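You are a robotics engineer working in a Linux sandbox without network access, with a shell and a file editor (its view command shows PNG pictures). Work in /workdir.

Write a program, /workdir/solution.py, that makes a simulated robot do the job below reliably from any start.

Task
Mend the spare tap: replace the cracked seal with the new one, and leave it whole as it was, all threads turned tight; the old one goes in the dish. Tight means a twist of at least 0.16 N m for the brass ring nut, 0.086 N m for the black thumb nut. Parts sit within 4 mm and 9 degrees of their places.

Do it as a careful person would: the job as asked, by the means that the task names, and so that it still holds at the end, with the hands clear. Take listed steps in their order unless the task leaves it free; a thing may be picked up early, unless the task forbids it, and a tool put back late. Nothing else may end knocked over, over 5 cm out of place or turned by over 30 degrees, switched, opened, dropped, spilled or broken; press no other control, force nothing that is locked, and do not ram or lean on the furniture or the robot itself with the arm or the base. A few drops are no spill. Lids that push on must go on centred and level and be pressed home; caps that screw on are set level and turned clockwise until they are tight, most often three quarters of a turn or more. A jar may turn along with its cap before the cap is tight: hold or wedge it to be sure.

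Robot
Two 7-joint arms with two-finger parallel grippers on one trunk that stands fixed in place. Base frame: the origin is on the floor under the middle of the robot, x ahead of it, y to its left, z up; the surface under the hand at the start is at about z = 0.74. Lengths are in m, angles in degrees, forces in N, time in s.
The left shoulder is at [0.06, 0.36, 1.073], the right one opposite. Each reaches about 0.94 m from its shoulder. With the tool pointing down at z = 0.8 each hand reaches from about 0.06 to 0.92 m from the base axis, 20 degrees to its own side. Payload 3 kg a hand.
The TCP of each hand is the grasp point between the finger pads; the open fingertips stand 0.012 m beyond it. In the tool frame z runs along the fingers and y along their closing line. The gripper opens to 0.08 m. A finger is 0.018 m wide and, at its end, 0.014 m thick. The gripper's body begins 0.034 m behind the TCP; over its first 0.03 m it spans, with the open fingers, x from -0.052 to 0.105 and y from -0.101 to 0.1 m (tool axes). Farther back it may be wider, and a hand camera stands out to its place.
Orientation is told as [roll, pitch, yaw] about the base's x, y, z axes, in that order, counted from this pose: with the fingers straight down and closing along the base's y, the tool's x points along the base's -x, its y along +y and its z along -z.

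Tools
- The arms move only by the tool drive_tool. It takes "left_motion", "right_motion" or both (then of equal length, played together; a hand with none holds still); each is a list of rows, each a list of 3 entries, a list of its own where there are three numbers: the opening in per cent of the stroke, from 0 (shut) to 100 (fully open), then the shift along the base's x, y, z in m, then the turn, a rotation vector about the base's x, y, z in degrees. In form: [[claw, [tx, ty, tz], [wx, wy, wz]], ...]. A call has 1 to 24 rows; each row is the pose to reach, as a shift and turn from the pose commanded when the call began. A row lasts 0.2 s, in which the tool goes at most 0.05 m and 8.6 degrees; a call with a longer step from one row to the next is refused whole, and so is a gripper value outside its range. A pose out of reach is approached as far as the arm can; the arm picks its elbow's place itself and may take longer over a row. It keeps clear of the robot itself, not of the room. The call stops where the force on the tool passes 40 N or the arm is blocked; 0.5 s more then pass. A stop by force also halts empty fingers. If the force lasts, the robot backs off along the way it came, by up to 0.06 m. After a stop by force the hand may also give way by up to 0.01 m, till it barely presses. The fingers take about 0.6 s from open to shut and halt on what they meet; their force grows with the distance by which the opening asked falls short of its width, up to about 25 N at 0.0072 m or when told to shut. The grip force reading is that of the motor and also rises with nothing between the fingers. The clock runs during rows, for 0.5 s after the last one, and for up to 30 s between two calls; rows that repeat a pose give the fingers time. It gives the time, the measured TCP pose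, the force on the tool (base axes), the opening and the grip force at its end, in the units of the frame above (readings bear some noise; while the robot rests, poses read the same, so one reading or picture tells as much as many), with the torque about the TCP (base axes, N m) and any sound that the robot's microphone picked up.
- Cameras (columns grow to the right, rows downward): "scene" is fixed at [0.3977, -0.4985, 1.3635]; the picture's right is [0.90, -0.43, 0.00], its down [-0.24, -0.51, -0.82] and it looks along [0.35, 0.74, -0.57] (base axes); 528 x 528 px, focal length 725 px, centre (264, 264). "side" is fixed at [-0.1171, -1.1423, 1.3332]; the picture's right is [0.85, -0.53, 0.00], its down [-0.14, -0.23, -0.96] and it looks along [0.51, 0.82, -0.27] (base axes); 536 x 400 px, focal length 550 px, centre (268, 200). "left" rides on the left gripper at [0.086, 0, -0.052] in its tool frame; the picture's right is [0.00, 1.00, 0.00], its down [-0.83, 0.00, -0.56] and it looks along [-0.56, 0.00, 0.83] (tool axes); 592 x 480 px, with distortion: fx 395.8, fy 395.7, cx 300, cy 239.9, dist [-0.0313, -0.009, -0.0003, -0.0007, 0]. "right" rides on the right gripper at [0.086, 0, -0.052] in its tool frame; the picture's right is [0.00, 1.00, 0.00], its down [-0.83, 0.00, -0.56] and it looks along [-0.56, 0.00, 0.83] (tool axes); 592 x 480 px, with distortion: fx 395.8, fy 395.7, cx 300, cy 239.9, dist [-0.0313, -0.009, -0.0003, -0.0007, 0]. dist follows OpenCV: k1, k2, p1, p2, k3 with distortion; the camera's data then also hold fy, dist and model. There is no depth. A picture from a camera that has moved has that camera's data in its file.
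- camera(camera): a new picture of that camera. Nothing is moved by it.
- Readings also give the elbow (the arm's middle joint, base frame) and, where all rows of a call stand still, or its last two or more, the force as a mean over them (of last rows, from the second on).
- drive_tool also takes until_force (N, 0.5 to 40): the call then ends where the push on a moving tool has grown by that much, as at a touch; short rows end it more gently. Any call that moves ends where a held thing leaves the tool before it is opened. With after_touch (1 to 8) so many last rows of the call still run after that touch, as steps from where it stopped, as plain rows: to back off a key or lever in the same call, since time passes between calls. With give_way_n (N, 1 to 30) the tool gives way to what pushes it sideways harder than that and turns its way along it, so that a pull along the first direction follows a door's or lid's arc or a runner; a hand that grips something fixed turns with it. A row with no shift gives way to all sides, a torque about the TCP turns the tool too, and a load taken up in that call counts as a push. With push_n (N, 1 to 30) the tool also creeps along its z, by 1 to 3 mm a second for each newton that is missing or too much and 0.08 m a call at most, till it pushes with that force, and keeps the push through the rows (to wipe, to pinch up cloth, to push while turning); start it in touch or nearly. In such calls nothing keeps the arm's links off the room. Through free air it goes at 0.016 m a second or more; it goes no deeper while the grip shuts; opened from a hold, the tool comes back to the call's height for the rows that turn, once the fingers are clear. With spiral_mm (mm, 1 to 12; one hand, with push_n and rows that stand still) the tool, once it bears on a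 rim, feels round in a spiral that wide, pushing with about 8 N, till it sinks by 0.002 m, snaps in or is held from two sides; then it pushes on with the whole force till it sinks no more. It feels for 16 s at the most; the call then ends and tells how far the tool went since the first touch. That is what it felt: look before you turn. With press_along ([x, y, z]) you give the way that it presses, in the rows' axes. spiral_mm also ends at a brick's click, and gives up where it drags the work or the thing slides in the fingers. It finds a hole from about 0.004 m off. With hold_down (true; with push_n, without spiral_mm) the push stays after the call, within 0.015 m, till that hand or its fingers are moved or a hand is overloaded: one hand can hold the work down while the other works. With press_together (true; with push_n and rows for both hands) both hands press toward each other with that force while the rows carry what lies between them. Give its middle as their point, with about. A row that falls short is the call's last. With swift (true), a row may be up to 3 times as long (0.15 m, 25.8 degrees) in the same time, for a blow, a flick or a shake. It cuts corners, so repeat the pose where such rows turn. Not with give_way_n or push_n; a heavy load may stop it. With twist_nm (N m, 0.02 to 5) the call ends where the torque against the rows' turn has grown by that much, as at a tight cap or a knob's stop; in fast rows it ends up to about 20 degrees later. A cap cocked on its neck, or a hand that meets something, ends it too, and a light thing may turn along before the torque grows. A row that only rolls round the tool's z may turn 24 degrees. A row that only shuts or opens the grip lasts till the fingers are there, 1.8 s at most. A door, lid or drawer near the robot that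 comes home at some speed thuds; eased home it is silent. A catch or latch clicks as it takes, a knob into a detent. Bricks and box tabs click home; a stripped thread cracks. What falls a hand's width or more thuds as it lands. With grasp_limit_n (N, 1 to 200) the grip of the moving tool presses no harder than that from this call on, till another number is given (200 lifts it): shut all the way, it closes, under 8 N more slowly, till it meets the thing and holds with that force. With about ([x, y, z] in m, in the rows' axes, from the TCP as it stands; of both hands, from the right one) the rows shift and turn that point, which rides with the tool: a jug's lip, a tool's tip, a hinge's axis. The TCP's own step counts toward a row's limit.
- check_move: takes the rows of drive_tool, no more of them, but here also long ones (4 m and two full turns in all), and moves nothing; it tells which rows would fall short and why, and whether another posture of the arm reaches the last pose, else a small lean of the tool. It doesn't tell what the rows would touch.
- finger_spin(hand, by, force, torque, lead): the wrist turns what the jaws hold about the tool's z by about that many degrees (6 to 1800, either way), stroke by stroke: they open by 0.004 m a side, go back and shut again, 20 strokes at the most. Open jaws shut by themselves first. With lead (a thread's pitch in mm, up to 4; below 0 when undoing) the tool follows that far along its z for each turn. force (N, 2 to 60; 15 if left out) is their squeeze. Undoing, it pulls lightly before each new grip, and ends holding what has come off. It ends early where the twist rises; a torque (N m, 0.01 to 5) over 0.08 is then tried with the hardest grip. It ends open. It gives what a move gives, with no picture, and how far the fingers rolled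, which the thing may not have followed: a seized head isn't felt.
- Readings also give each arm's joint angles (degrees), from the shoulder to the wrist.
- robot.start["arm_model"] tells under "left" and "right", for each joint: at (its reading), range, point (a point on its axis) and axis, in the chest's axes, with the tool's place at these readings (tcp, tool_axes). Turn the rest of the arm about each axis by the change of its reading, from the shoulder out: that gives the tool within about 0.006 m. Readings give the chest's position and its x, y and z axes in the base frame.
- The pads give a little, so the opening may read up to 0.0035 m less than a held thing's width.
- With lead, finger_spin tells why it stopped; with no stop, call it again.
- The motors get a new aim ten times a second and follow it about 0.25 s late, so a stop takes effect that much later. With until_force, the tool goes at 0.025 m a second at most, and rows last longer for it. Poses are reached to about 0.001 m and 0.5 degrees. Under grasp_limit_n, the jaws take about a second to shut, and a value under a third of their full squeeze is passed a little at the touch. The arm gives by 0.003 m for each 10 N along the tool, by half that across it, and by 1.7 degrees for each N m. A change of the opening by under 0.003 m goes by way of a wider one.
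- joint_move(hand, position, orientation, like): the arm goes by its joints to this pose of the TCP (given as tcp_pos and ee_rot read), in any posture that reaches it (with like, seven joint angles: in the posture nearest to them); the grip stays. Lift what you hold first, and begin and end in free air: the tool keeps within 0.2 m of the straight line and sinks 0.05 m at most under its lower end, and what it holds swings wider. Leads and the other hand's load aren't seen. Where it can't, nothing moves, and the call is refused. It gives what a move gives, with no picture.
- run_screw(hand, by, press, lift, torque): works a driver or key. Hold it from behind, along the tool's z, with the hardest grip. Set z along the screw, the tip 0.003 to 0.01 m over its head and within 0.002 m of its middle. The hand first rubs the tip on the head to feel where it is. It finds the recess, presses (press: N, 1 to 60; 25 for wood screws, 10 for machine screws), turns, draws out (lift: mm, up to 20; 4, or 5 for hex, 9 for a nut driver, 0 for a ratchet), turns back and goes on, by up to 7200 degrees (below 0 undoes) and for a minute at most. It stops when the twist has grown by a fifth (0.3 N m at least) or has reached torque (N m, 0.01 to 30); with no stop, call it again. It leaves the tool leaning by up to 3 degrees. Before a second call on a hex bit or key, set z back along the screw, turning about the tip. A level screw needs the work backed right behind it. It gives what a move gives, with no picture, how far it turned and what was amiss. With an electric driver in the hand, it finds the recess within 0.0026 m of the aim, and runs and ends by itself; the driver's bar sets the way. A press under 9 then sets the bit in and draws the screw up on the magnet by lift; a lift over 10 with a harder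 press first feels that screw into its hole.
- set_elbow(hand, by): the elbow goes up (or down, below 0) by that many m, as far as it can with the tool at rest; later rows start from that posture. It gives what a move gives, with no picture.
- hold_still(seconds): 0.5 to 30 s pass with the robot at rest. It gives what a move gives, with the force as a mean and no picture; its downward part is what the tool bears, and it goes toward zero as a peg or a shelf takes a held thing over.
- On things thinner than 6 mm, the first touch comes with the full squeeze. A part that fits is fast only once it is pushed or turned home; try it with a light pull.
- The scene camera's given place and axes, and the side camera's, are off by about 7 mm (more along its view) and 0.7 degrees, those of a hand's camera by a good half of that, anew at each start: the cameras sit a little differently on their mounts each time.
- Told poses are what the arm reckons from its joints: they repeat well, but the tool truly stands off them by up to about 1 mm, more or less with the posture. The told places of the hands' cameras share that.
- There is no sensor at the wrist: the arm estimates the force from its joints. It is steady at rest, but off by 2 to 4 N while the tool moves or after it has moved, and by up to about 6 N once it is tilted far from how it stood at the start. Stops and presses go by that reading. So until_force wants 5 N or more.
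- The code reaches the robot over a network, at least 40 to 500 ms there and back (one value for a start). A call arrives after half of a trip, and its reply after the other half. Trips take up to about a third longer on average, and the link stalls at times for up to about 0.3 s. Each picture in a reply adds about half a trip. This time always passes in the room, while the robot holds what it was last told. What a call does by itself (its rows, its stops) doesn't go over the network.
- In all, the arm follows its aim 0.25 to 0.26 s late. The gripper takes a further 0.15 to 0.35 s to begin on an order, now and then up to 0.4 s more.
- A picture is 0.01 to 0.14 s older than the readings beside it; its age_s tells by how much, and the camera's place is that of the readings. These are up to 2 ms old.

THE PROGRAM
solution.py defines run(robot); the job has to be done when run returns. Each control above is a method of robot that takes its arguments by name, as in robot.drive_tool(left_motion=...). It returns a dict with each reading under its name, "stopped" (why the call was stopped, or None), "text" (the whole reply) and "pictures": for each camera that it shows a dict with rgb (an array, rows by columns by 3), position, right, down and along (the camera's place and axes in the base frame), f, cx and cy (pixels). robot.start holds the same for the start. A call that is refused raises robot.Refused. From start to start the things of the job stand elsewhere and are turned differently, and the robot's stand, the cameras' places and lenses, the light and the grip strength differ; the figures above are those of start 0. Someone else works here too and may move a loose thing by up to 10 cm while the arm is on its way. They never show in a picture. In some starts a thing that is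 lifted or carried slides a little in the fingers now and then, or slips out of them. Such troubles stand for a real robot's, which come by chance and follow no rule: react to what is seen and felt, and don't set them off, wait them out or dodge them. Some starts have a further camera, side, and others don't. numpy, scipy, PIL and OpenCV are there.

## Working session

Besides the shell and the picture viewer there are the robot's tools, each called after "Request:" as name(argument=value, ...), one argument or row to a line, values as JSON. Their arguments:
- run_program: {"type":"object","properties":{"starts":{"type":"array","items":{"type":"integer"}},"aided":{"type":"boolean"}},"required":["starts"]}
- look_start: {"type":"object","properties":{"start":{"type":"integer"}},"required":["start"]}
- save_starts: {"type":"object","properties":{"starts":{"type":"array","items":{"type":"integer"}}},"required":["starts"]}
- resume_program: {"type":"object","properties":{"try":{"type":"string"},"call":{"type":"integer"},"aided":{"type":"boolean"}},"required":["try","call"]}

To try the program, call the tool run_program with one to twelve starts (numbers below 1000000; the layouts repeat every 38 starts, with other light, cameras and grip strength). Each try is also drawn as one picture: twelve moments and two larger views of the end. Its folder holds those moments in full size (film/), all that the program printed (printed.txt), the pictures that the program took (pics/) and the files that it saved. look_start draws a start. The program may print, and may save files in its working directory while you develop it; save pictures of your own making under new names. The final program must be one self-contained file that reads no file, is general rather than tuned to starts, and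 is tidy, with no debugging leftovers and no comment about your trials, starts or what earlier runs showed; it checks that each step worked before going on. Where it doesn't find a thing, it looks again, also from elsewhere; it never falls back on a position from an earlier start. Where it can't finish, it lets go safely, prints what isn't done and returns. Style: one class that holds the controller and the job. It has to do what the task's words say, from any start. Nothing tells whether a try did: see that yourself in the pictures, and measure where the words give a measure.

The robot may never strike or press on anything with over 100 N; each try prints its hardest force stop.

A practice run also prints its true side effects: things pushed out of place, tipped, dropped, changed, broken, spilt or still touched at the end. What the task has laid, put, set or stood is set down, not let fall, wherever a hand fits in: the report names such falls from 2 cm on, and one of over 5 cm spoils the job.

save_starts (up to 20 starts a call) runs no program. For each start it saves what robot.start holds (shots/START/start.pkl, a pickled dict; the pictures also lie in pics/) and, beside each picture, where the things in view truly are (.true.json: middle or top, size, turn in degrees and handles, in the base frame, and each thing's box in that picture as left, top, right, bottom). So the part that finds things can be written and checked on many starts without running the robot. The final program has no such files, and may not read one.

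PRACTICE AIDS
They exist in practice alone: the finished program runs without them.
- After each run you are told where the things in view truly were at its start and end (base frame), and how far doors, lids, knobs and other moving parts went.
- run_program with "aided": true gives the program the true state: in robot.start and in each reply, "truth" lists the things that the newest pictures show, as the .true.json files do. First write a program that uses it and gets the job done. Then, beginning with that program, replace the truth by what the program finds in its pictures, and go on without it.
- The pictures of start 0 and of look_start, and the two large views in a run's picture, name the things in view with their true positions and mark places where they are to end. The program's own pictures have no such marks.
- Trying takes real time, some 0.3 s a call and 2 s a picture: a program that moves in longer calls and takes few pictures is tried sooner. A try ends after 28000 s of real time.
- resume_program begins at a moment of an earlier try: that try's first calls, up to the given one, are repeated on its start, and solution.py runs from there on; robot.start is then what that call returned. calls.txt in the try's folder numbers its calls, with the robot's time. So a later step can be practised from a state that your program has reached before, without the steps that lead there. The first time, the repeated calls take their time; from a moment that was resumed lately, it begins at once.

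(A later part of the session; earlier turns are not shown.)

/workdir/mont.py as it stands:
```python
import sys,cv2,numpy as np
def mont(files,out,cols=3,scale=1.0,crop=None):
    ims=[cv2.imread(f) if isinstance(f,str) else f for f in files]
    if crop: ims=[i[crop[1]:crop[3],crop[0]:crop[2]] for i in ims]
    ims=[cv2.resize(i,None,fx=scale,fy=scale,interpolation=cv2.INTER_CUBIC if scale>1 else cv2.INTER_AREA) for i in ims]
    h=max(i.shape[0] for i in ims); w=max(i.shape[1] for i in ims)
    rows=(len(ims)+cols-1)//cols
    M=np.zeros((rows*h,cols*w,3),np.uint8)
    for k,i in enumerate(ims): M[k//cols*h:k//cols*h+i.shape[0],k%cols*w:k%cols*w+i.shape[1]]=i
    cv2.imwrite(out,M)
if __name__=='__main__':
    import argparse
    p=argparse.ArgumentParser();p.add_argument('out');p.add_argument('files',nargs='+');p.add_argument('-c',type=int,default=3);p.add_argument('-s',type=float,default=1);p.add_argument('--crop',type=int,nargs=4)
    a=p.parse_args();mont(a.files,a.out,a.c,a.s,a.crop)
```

```bash
cd /workdir; ls; cat base2.py; cat geo.py; cat rot.py; ls runs | tail -30; ls runs/023_start0
```

```text
base.py
base2.py
corr1.npy
e1.py
e10.py
e11.py
e12.py
e13.py
e14.py
e15.py
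e16.py
e17.py
e18.py
e19.py
e2.py
e3.py
e4.py
e5.py
e6.py
e7.py
e8.py
e9.py
geo.py
kin.py
mont.py
pics
rot.py
runs
shots
solution.py
start0
summ.py
t1.py
t2.py
v
import numpy as np, cv2, pickle
from scipy.spatial.transform import Rotation as Rot
np.set_printoptions(precision=2,suppress=True,linewidth=160)
DOWN = np.diag([-1.0, 1.0, -1.0])
def ori(yaw=0.0, tilt=0.0):
    return Rot.from_euler('xyz', [0, tilt, yaw], degrees=True).as_matrix()
def hd(h): return np.array([np.cos(np.radians(h)),np.sin(np.radians(h)),0])
class B:
    def __init__(s, robot):
        s.r = robot; s.last = robot.start; s.n = 0
        s.claw = 0 if s.last['left_gripper_force']>5 else min(100, s.last['left_grip_width']/0.08*100)
        s.sync()
        s.M=pickle.load(open('/workdir/shots/1/start.pkl','rb'))['arm_model']['left'] if False else None
    def sync(s): s.p,s.R=s.pos(),s.rot()
    def pos(s): return np.array(s.last['left_tcp_pos'], float)
    def rot(s): return Rot.from_euler('xyz', s.last['left_ee_rot'], degrees=True).as_matrix()
    def log(s, tag):
        l = s.last; h='left'
        print(f"[{l['time']:.1f}] {tag}: p={l[h+'_tcp_pos']} r={l[h+'_ee_rot']} F={l[h+'_contact_force']} T={l[h+'_wrist_torque']} w={l[h+'_grip_width']} gf={l[h+'_gripper_force']} q={l[h+'_joint angles']} stop={l['stopped']}")
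    def path(s, poses, quiet=False, **kw):
        for i in range(0,len(poses),24):
            ch=poses[i:i+24]
            rows=[[s.claw,(p-s.p).tolist(),Rot.from_matrix(R@s.R.T).as_rotvec(degrees=True).tolist()] for p,R in ch]
            s.last=s.r.drive_tool(left_motion=rows,**kw)
            if s.last['stopped']:
                k=min(ch,key=lambda c:np.linalg.norm(c[0]-s.pos())+0.05*np.linalg.norm(c[1]-s.rot()))
                s.p=np.r_[k[0][:2],s.pos()[2]]; s.R=k[1]; break
            s.p,s.R=ch[-1]
        if not quiet: s.log('move')
        return s.last
    def move(s, p, R=None, claw=None, step=0.04, astep=8.0, hold=0, **kw):
        if R is None: R = s.R
        p=np.array(p,float); d = p - s.p
        w = Rot.from_matrix(R @ s.R.T).as_rotvec(degrees=True)
        n = max(1, int(np.ceil(max(np.linalg.norm(d)/step, np.linalg.norm(w)/astep))))
        if claw is not None: s.claw = claw
        P=[(s.p+d*(i+1)/n, Rot.from_rotvec(w*(i+1)/n,degrees=True).as_matrix()@s.R) for i in range(n)]
        return s.path(P+P[-1:]*hold,**kw)
    def up(s,z,**kw): return s.move([*s.p[:2],z],**kw)
    def snap(s, cam='left', name=None):
        r = s.r.camera(camera=cam)
        p = r['pictures'][cam]
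        s.n += 1
        pickle.dump({'pic': p, 'state': {k: v for k, v in s.last.items() if k != 'pictures'}, 'truth': r.get('truth')}, open(f"{name or s.n}_{cam}.pkl", 'wb'))
        return p
    def call(s, name, **kw):
        s.last = getattr(s.r, name)(**kw)
        s.log(name); s.extra()
        return s.last
    def extra(s):
        t = [l for l in s.last['text'].split('\n') if not l.startswith(('left_','right_','time','chest','right joints','left joints'))]
        if t: print('    >>', t)
    def truth(s, *names):
        T = s.last.get('truth') or []
        if isinstance(T, dict): T = T['things']
        for t in T:
            if any(n in t['name'] for n in names): print('     T', t['name'], t.get('centre'), t['yaw'], t.get('tilt'), t.get('foot_top_z'))
    def grip(s, claw, **kw):
        s.claw = claw
        return s.call('drive_tool', left_motion=[[claw,[0,0,0],[0,0,0]]], **kw)
    def turn(s, deg, dz=0, step=12, **kw):
        n = int(np.ceil(abs(deg)/step))
        return s.path([(s.p+[0,0,dz*(i+1)/n],ori(deg*(i+1)/n)@s.R) for i in range(n)],**kw)
    def settle(s,xy,tol=0.00025,n=8,lever=0.21):
        for i in range(n):
            e=np.r_[np.array(xy[:2])-s.pos()[:2],0]
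            print('   settle',i,e[:2]*1e3,s.last['left_ee_rot'],s.last['left_joint angles'])
            if np.linalg.norm(e)<tol: return True
            z=(s.R@DOWN)[:,2]
            e[2]=-(e@z)/z[2]
            w=np.cross(z,e)/lever*0.8
            s.path([(s.p+e*0.8,Rot.from_rotvec(w).as_matrix()@s.R)]*2,quiet=True)
    def wiggle(s,C,z0,z1,amp,n=48,yaw=0,**kw):
        R=s.R; P=[]
        for i in range(n):
            r=amp*1e-3*[1,0,-1,0][i%4]
            P.append((np.r_[C[:2],z0+(z1-z0)*i/(n-1)]+r*hd(i*20.5),ori(yaw*np.sin(i*2*np.pi/12))@R))
        P.append((np.r_[C[:2],z1],R))
        return s.path(P,quiet=True,**kw)
    def probe(s,amp=0.0015):
        c=s.p.copy(); m=[]
        for a in (0,180,90,270):
            s.move(c+amp*hd(a),quiet=True); m.append(s.pos()); print('     probe',a,(s.pos()-c)*1e3,s.last['left_contact_force'])
        s.move(c,quiet=True)
        return np.array([(m[0][0]+m[1][0])/2,(m[2][1]+m[3][1])/2,c[2]])
import numpy as np, cv2, pickle, glob
from scipy.spatial.transform import Rotation as Rot
from scipy.optimize import least_squares
DOWN = np.diag([-1.0, 1.0, -1.0])
def load(f): return pickle.load(open(f,'rb'))
class Cam:
    def __init__(s, pic, corr=None):
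        s.pic=pic; s.rgb=pic['rgb']
        s.R0=np.array([pic['right'],pic['down'],pic['along']],float).T
        U,_,V=np.linalg.svd(s.R0); s.R0=U@V
        s.p0=np.array(pic['position'],float)
        s.K=np.array([[pic['f'],0,pic['cx']],[0,pic.get('fy',pic['f']),pic['cy']],[0,0,1]])
        s.d=np.array(pic.get('dist',np.zeros(5)),float)
        s.set(np.zeros(6) if corr is None else corr)
    def set(s,c):
        s.R=s.R0@Rot.from_rotvec(c[3:6]).as_matrix(); s.p=s.p0+s.R0@c[:3]; return s
    def proj(s,P):
        X=(np.atleast_2d(P)-s.p)@s.R
        x,y=X[:,0]/X[:,2],X[:,1]/X[:,2]; r=x*x+y*y; k1,k2,p1,p2,k3=s.d
        g=1+k1*r+k2*r*r+k3*r**3
        return np.c_[s.K[0,0]*(x*g+2*p1*x*y+p2*(r+2*x*x))+s.K[0,2], s.K[1,1]*(y*g+p1*(r+2*y*y)+2*p2*x*y)+s.K[1,2]]
    def ray(s,uv):
        n=cv2.undistortPoints(np.array(uv,float).reshape(-1,1,2),s.K,s.d).reshape(-1,2)
        return np.c_[n,np.ones(len(n))]@s.R.T
    def plane(s,uv,p,n=(0,0,1)):
        d=s.ray(uv); n=np.array(n,float)
        t=((np.array(p)-s.p)@n)/(d@n); return s.p+d*t[:,None]
    def ortho(s,o,ex,ey,w,h,res):
        u,v=np.meshgrid(np.arange(w),np.arange(h))
        P=np.array(o)+u.reshape(-1,1)*res*np.array(ex)+v.reshape(-1,1)*res*np.array(ey)
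        uv=s.proj(P).astype(np.float32).reshape(h,w,2)
        return cv2.remap(s.rgb,uv[...,0],uv[...,1],cv2.INTER_CUBIC)
import sys,cv2,pickle,argparse
from mont import mont
p=argparse.ArgumentParser();p.add_argument('out');p.add_argument('files',nargs='+');p.add_argument('-c',type=int,default=3);p.add_argument('-s',type=float,default=1);p.add_argument('--crop',type=int,nargs=4);p.add_argument('-n',action='store_true')
a=p.parse_args()
ims=[]
for f in a.files:
    i=cv2.imread(f) if f.endswith('png') else pickle.load(open(f,'rb'))['pic']['rgb'][...,::-1].copy()
    ims.append(i if a.n else cv2.rotate(i,cv2.ROTATE_180))
mont(ims,a.out,a.c,a.s,a.crop)
002_start1
004_start1
005_start1
006_start1
007_start1
008_start1
009_start1
010_start1
011_start1
012_start1
013_start1
014_start1
015_start1
016_start1
017_start1
018_start1
019_start1
020_start1
021_start1
022_start1
023_start0
023_start11
023_start12
023_start20
023_start23
023_start24
023_start31
023_start36
023_start4
023_start9
10_left.pkl
11_left.pkl
1_left.pkl
2_left.pkl
3_left.pkl
4_left.pkl
5_left.pkl
6_left.pkl
7_left.pkl
8_left.pkl
9_left.pkl
calls.txt
film
film.png
pics
printed.txt
solution.py
```

```bash
cd /workdir; cat e19.py; cat t2.py; cat kin.py; cat shots/0/pics/*scene.true.json | head -150
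```

```text
def run(robot):
    b = B(robot)
    p=np.array(robot.start['right_tcp_pos']); d=np.array([0.45,-0.42,1.12])-p
    b.last=robot.drive_tool(right_motion=[[100,(d*(i+1)/10).tolist(),[0,0,0]] for i in range(10)])
    b.move([0.58,0.2,1.05],ori(0)); b.snap()
    T=robot.camera(camera='left')['truth']; T=T['things'] if isinstance(T,dict) else T
    A=np.array([[t['centre'] for t in T if 'seal' in t['name'] and 'crack' in t['name'] or 'dome' in t['name'] or 'handle'==t['name']][0][i] for i in (0,1)]+[0])
    def go(p,yaw):
        global Y
        n=max(int(np.ceil(abs(yaw-Y)/8)),int(np.ceil(np.linalg.norm(p-b.p)/0.04)),1)
        b.path([(b.p+(p-b.p)*(i+1)/n,ori(Y+(yaw-Y)*(i+1)/n)) for i in range(n)]); Y=yaw
    def roll(yaw):
        global Y
        n=int(np.ceil(abs(yaw-Y)/23)); b.path([(b.p,ori(Y+(yaw-Y)*(i+1)/n)) for i in range(n)]); Y=yaw
    go(A+[-0.17,0.28,1.0],0); b.snap(); go(A+[-0.17,-0.1,1.0],0); b.snap()
    go(A+[-0.03,0,0.99],0); b.snap()
    go(A+[0,0,0.905],0); b.snap(); roll(75); b.snap(); roll(-90); b.snap(); roll(-180); b.snap()
    go(A+[-0.03,0,0.99],-180); b.snap(); roll(-90); b.snap()
    b.grip(0); go(A+[0,0,0.9],-90); b.up(0.885,step=0.002,until_force=5); b.up(0.9); b.grip(45); b.up(0.879); b.grip(0); b.grip(45); roll(-180); b.grip(0); b.snap(); b.grip(45); b.up(0.92)
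Y=0
from geo import *
from mont import mont
fs=['runs/004_start1/%d_left.pkl'%i for i in (7,8,9,10)]+['runs/006_start1/%d_left.pkl'%i for i in (2,3)]+['runs/009_start1/%d_left.pkl'%i for i in (1,3,4,5)]+['runs/008_start1/11_left.pkl','runs/008_start1/13_left.pkl']
pts=[[(59.5,88),(324.5,89.5),(59,279),(323.5,279)],[(461.5,87),(727.5,89.5),(460.5,278.5),(726.5,279.5)],[(858.5,73.5),None,(859,270),(1127.5,271)],[(1257,56),(1533,59),(1257,257),(1534,259.5)],
[(79,498),None,(77.5,688.5),None],[None,(719,501),(451,690),None],[None,(1119,506.5),None,(1117,695.5)],[(1261.5,486),(1527.5,488.5),(1261,678),(1526,679)],
[(70,884),(336.5,885.5),(69.5,1076),(335.5,1077)],[None,None,(472,1055),(749,1056)],[(879,897),None,(878,1087),None],[(1279,898),None,(1277.5,1088),None]]
obs=[];cams=[]
for k,(f,ps) in enumerate(zip(fs,pts)):
    c=Cam(load(f)['pic']);cams.append(c)
    for j,p in enumerate(ps):
        if p is None: continue
        u,v=p[0]-400*(k%4),p[1]-400*(k//4)
        obs.append((k,j,c.proj([0.875-v*0.0004,0.195-u*0.0004,0.755])[0]))
def res(x):
    for c in cams:c.set(x[:6])
    cx,cy,z,a,b,yaw=x[6:]
    S=np.array([[a,b],[a,-b],[-a,b],[-a,-b]])@np.array([[np.cos(yaw),np.sin(yaw)],[-np.sin(yaw),np.cos(yaw)]])
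    return np.concatenate([cams[k].proj([cx+S[j,0],cy+S[j,1],z])[0]-uv for k,j,uv in obs])
r=least_squares(res,[0]*6+[.795,.115,.755,.038,.053,0],x_scale=1e-3)
print(np.round(r.x,5),np.degrees(r.x[3:6]),np.std(r.fun)); print(np.round(r.fun,1))
np.save('corr1.npy',r.x[:6])
c=Cam(load('runs/009_start1/5_left.pkl')['pic'],r.x[:6])
d=np.array([np.cos(np.radians(-125)),np.sin(np.radians(-125)),0])
res_=0.00015
im=c.ortho(np.array([r.x[6],r.x[7],0.88])-0.04*d,d,[0,0,-1],1400,900,res_)[...,::-1].copy()
for k in range(0,21):
    x=int(k*0.01/res_); cv2.line(im,(x,0),(x,899),(0,255,0),1); cv2.putText(im,str(k*10-40),(x+2,12),0,0.45,(0,255,255),1)
for k in range(0,14):
    y=int(k*0.01/res_); cv2.line(im,(0,y),(1399,y),(0,255,0),1); cv2.putText(im,str(880-k*10),(2,y-2),0,0.45,(0,255,255),1)
cv2.imwrite('v/a.png',im); print(c.p)
import numpy as np, pickle
from scipy.spatial.transform import Rotation as Rot
from scipy.optimize import least_squares
DOWN = np.diag([-1.0, 1.0, -1.0])
st=pickle.load(open('/workdir/shots/1/start.pkl','rb'))
M=st['arm_model']['left']; chest=np.array(st['chest position'])
AT=np.array(M['at']); RG=np.array(M['range']); PT=np.array(M['point']); AX=np.array(M['axis']); AX/=np.linalg.norm(AX,axis=1)[:,None]
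def fk(q):
    R=np.eye(3); t=np.zeros(3); J=[]
    Rs=Rot.from_rotvec(AX*np.radians(np.array(q)-AT)[:,None]).as_matrix()
    for i in range(7):
        J.append((R@PT[i]+t+chest,R@AX[i]))
        t=t+R@(PT[i]-Rs[i]@PT[i]); R=R@Rs[i]
    return R@np.array(M['tcp'])+t+chest, R@np.array(M['tool_axes']).T, J
def lean(heading,tilt):
    "fingers point along heading; camera side up"
    return (Rot.from_euler('z',heading+180,degrees=True)*Rot.from_euler('y',tilt,degrees=True)).as_matrix()
def ik(p,R,q0,w=0.002):
    def f(q):
        pp,RR,_=fk(q)
        return np.r_[(pp-p)*100,Rot.from_matrix(RR@(R@DOWN).T).as_rotvec()*20,w*(q-q0)*np.array([.3,.3,1,.3,.3,.3,.1])]
    r=least_squares(f,np.clip(q0,RG[:,0]+6,RG[:,1]-6),bounds=(RG[:,0]+5,RG[:,1]-5))
    return r.x,np.linalg.norm(r.fun[:6])
if __name__=='__main__':
    np.set_printoptions(precision=0,suppress=True,linewidth=150)
    print((lean(0,50)@DOWN).round(2).tolist())
    for p in ([0.795,0.115,0.785],[0.845,0.215,0.785],[0.795,0.215,0.89],[0.78,0.35,0.756],[0.68,0.15,0.756]):
        for h in (-90,-60,-40,-20,0,20,40,60,90):
            q,e=ik(np.array(p),lean(h,50),np.array([15,45,0,90,0,20,(h-180+15) if h>-50 else h+195.]))
            print(p,h,q,round(e,2))
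{"time_s": 0.0, "things": [{"name": "new seal", "centre": [0.781, -0.02, 0.744], "size": [0.05, 0.05, 0.009], "yaw": -22.0, "tilt": 0, "foot_top_z": [0.74, 0.749], "box": [363, 411, 407, 448]}, {"name": "swivel spout", "centre": [0.759, 0.063, 0.814], "size": [0.176, 0.05, 0.069], "yaw": -125.0, "tilt": 1, "foot_top_z": [0.778, 0.85], "box": [318, 303, 359, 421]}, {"name": "chrome handle", "centre": [0.761, 0.115, 0.858], "size": [0.028, 0.096, 0.012], "yaw": -90.0, "tilt": 0, "foot_top_z": [0.852, 0.864], "box": [279, 277, 353, 309]}, {"name": "brass ring nut", "centre": [0.795, 0.115, 0.832], "size": [0.045, 0.052, 0.012], "yaw": -90.0, "tilt": 0, "foot_top_z": [0.826, 0.838], "box": [321, 300, 359, 319]}, {"name": "chrome dome", "centre": [0.795, 0.115, 0.845], "size": [0.047, 0.047, 0.012], "yaw": -90.0, "tilt": 0, "foot_top_z": [0.838, 0.851], "box": [321, 286, 360, 310]}, {"name": "black thumb nut", "centre": [0.795, 0.115, 0.871], "size": [0.021, 0.021, 0.014], "yaw": -90.0, "tilt": 0, "foot_top_z": [0.864, 0.878], "box": [333, 268, 351, 286]}, {"name": "cracked seal", "centre": [0.795, 0.115, 0.775], "size": [0.05, 0.05, 0.009], "yaw": -90.0, "tilt": 0, "foot_top_z": [0.771, 0.78], "box": [317, 337, 356, 353]}, {"name": "dish inside", "top": [0.776, 0.256, 0.744], "size": [0.09, 0.075], "yaw": -88.0}, {"name": "short siphon", "centre": [0.76, -0.17, 0.827], "size": [0.042, 0.042, 0.146], "yaw": -90.0, "tilt": 0, "foot_top_z": [0.754, 0.9], "box": [450, 420, 499, 506]}, {"name": "air valve", "centre": [0.64, -0.19, 0.756], "size": [0.014, 0.014, 0.019], "yaw": -90.0, "tilt": 0, "foot_top_z": [0.747, 0.766]}, {"name": "wooden valve holder", "centre": [0.64, -0.19, 0.748], "size": [0.04, 0.04, 0.016], "yaw": -90.0, "tilt": 0, "foot_top_z": [0.74, 0.756]}, {"name": "wooden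 siphon holder", "centre": [0.76, -0.17, 0.77], "size": [0.07, 0.07, 0.06], "yaw": -90.0, "tilt": 0, "foot_top_z": [0.74, 0.8], "box": [402, 490, 488, 528]}, {"name": "pump chamber", "centre": [0.725, -0.27, 0.764], "size": [0.058, 0.058, 0.049], "yaw": -90.0, "tilt": 0, "foot_top_z": [0.74, 0.789]}, {"name": "neck gasket", "centre": [0.635, -0.285, 0.747], "size": [0.048, 0.048, 0.014], "yaw": -90.0, "tilt": 0, "foot_top_z": [0.74, 0.754]}, {"name": "dish", "centre": [0.776, 0.256, 0.751], "size": [0.1, 0.085, 0.022], "yaw": -88.0, "tilt": 0, "foot_top_z": [0.74, 0.762], "box": [236, 269, 315, 328]}]}
```

```bash
cd /workdir; python3 rot.py v/a.png runs/023_start0/{1,2,3,4,5,6,7,8,9,10,11}_left.pkl -c 4 -s 0.8; python3 rot.py v/b.png runs/023_start{0,4,9,11,12,20,23,24,31,36}/1_left.pkl -c 4 -s 0.8
```

```text
(no output)
```

View /workdir/v/a.png

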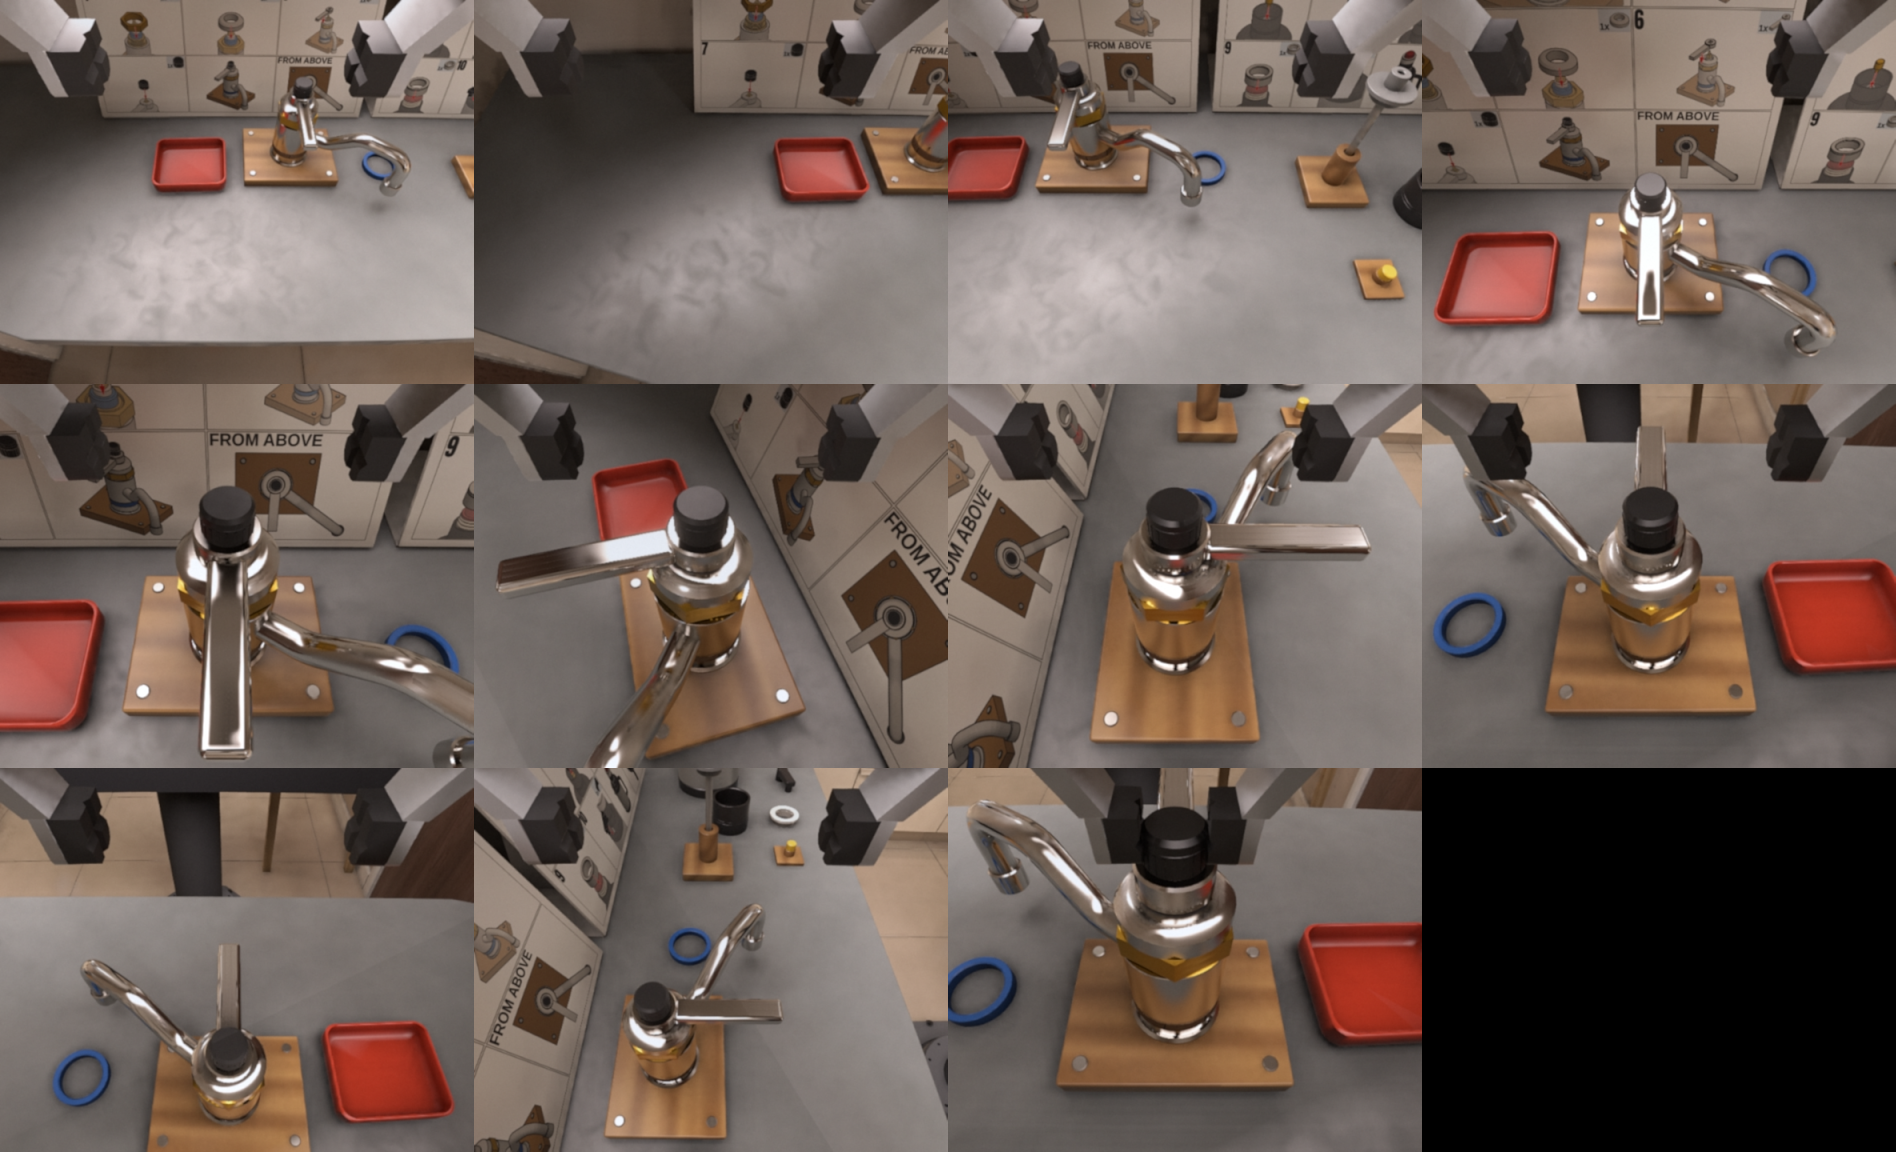

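View /workdir/v/b.png

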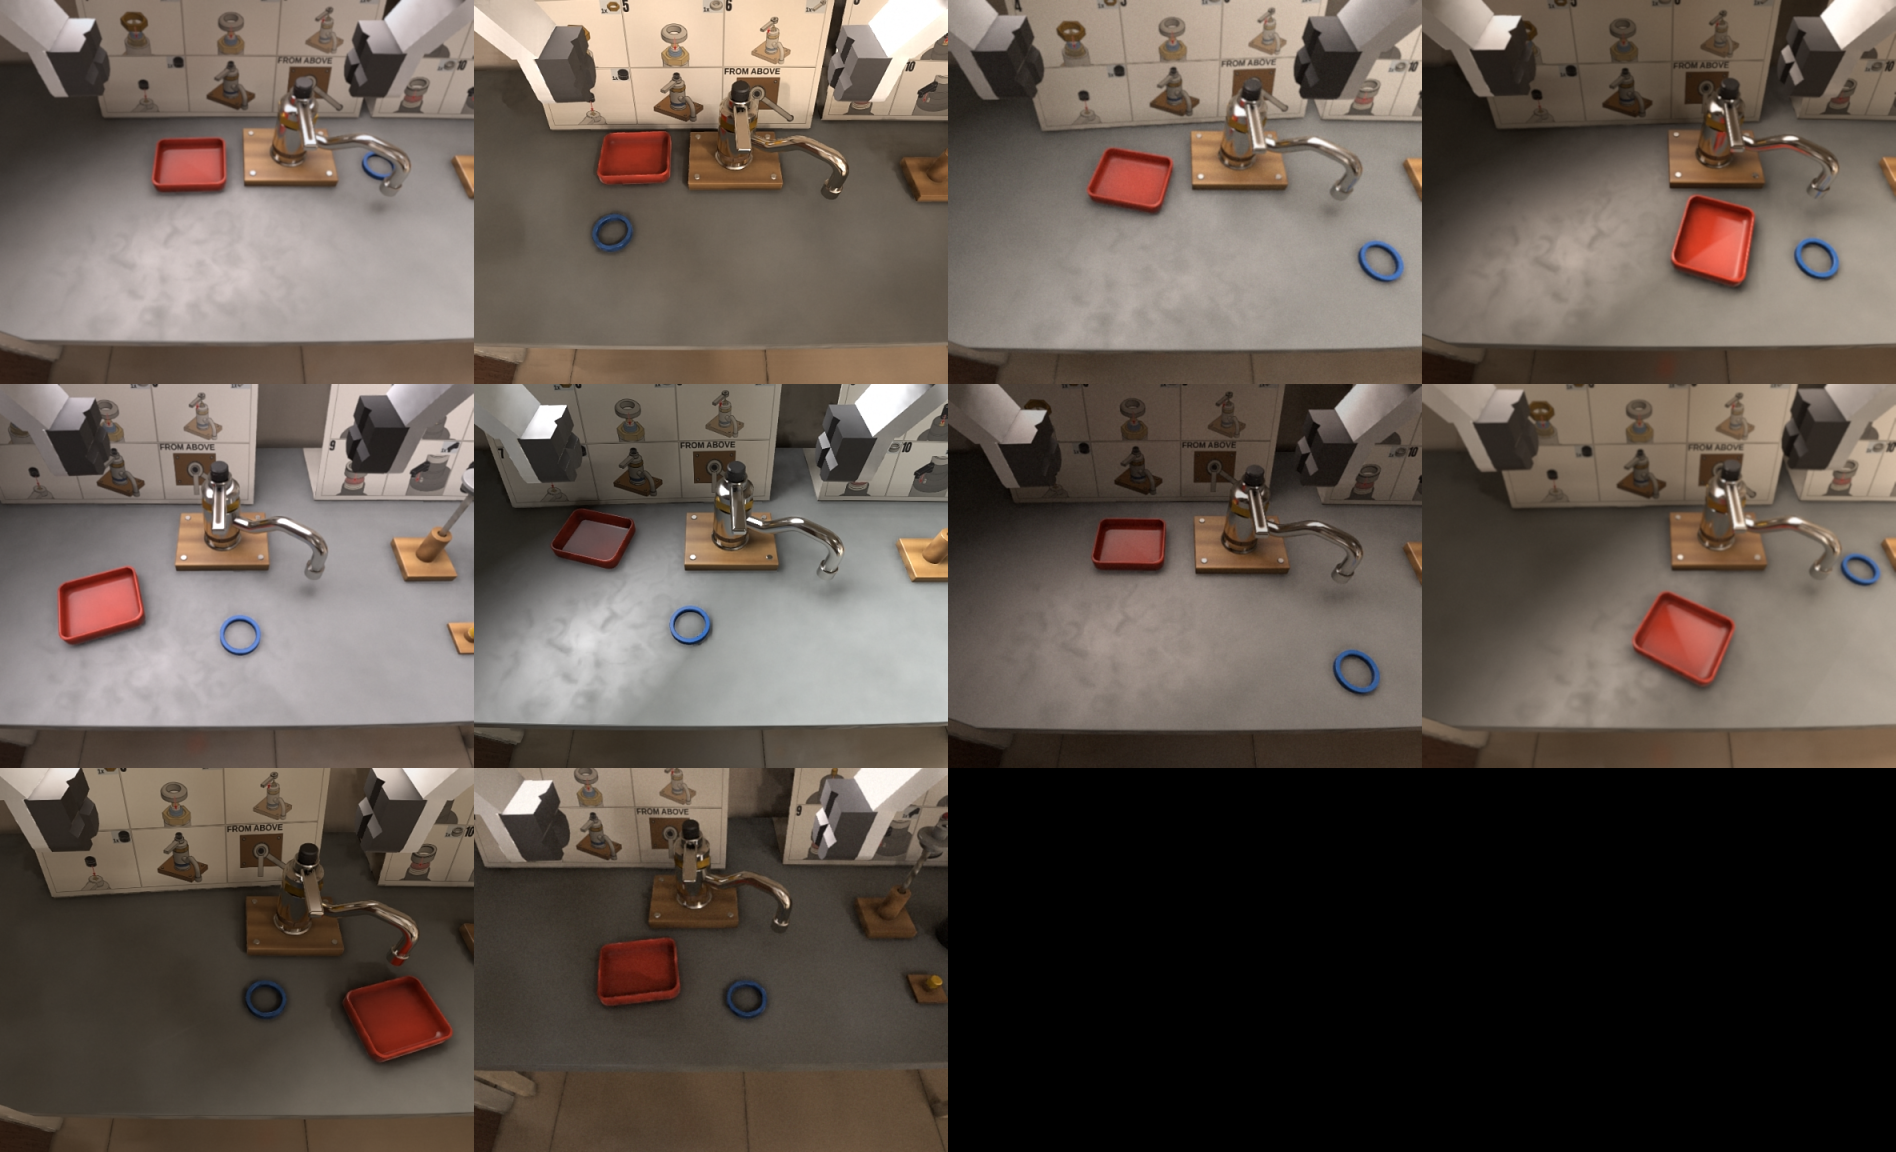

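```bash
cd /workdir; ls runs/01[1-9]_start1/*.pkl runs/02[0-2]_start1/*.pkl runs/009_start1/*.pkl runs/010_start1/*.pkl| tr '\n' ' '; python3 rot.py v/a.png runs/012_start1/*_left.pkl runs/014_start1/*_left.pkl -c 5 -s 0.64;  python3 rot.py v/b.png runs/017_start1/*_left.pkl runs/018_start1/*_left.pkl runs/019_start1/*_left.pkl -c 5 -s 0.64
```

```text
runs/009_start1/1_left.pkl runs/009_start1/2_right.pkl runs/009_start1/3_left.pkl runs/009_start1/4_left.pkl runs/009_start1/5_left.pkl runs/010_start1/1_left.pkl runs/010_start1/2_left.pkl runs/010_start1/3_right.pkl runs/010_start1/4_left.pkl runs/010_start1/5_right.pkl runs/010_start1/6_left.pkl runs/011_start1/1_left.pkl runs/011_start1/2_left.pkl runs/011_start1/3_left.pkl runs/011_start1/4_left.pkl runs/011_start1/5_right.pkl runs/011_start1/6_left.pkl runs/011_start1/7_right.pkl runs/012_start1/10_left.pkl runs/012_start1/11_right.pkl runs/012_start1/1_left.pkl runs/012_start1/2_left.pkl runs/012_start1/3_left.pkl runs/012_start1/4_left.pkl runs/012_start1/5_left.pkl runs/012_start1/6_left.pkl runs/012_start1/7_left.pkl runs/012_start1/8_left.pkl runs/012_start1/9_left.pkl runs/014_start1/1_left.pkl runs/014_start1/2_left.pkl runs/014_start1/3_left.pkl runs/014_start1/4_left.pkl runs/014_start1/5_left.pkl runs/014_start1/6_left.pkl runs/014_start1/7_left.pkl runs/014_start1/8_left.pkl runs/017_start1/1_left.pkl runs/017_start1/2_left.pkl runs/017_start1/3_left.pkl runs/017_start1/4_left.pkl runs/017_start1/5_left.pkl runs/017_start1/6_left.pkl runs/017_start1/7_left.pkl runs/018_start1/10_left.pkl runs/018_start1/11_left.pkl runs/018_start1/12_left.pkl runs/018_start1/13_left.pkl runs/018_start1/14_left.pkl runs/018_start1/1_left.pkl runs/018_start1/2_left.pkl runs/018_start1/3_left.pkl runs/018_start1/4_left.pkl runs/018_start1/5_left.pkl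 runs/018_start1/6_left.pkl runs/018_start1/7_left.pkl runs/018_start1/8_left.pkl runs/018_start1/9_left.pkl runs/019_start1/1_left.pkl runs/019_start1/2_left.pkl ls: cannot access 'runs/02[0-2]_start1/*.pkl': No such file or directory
```

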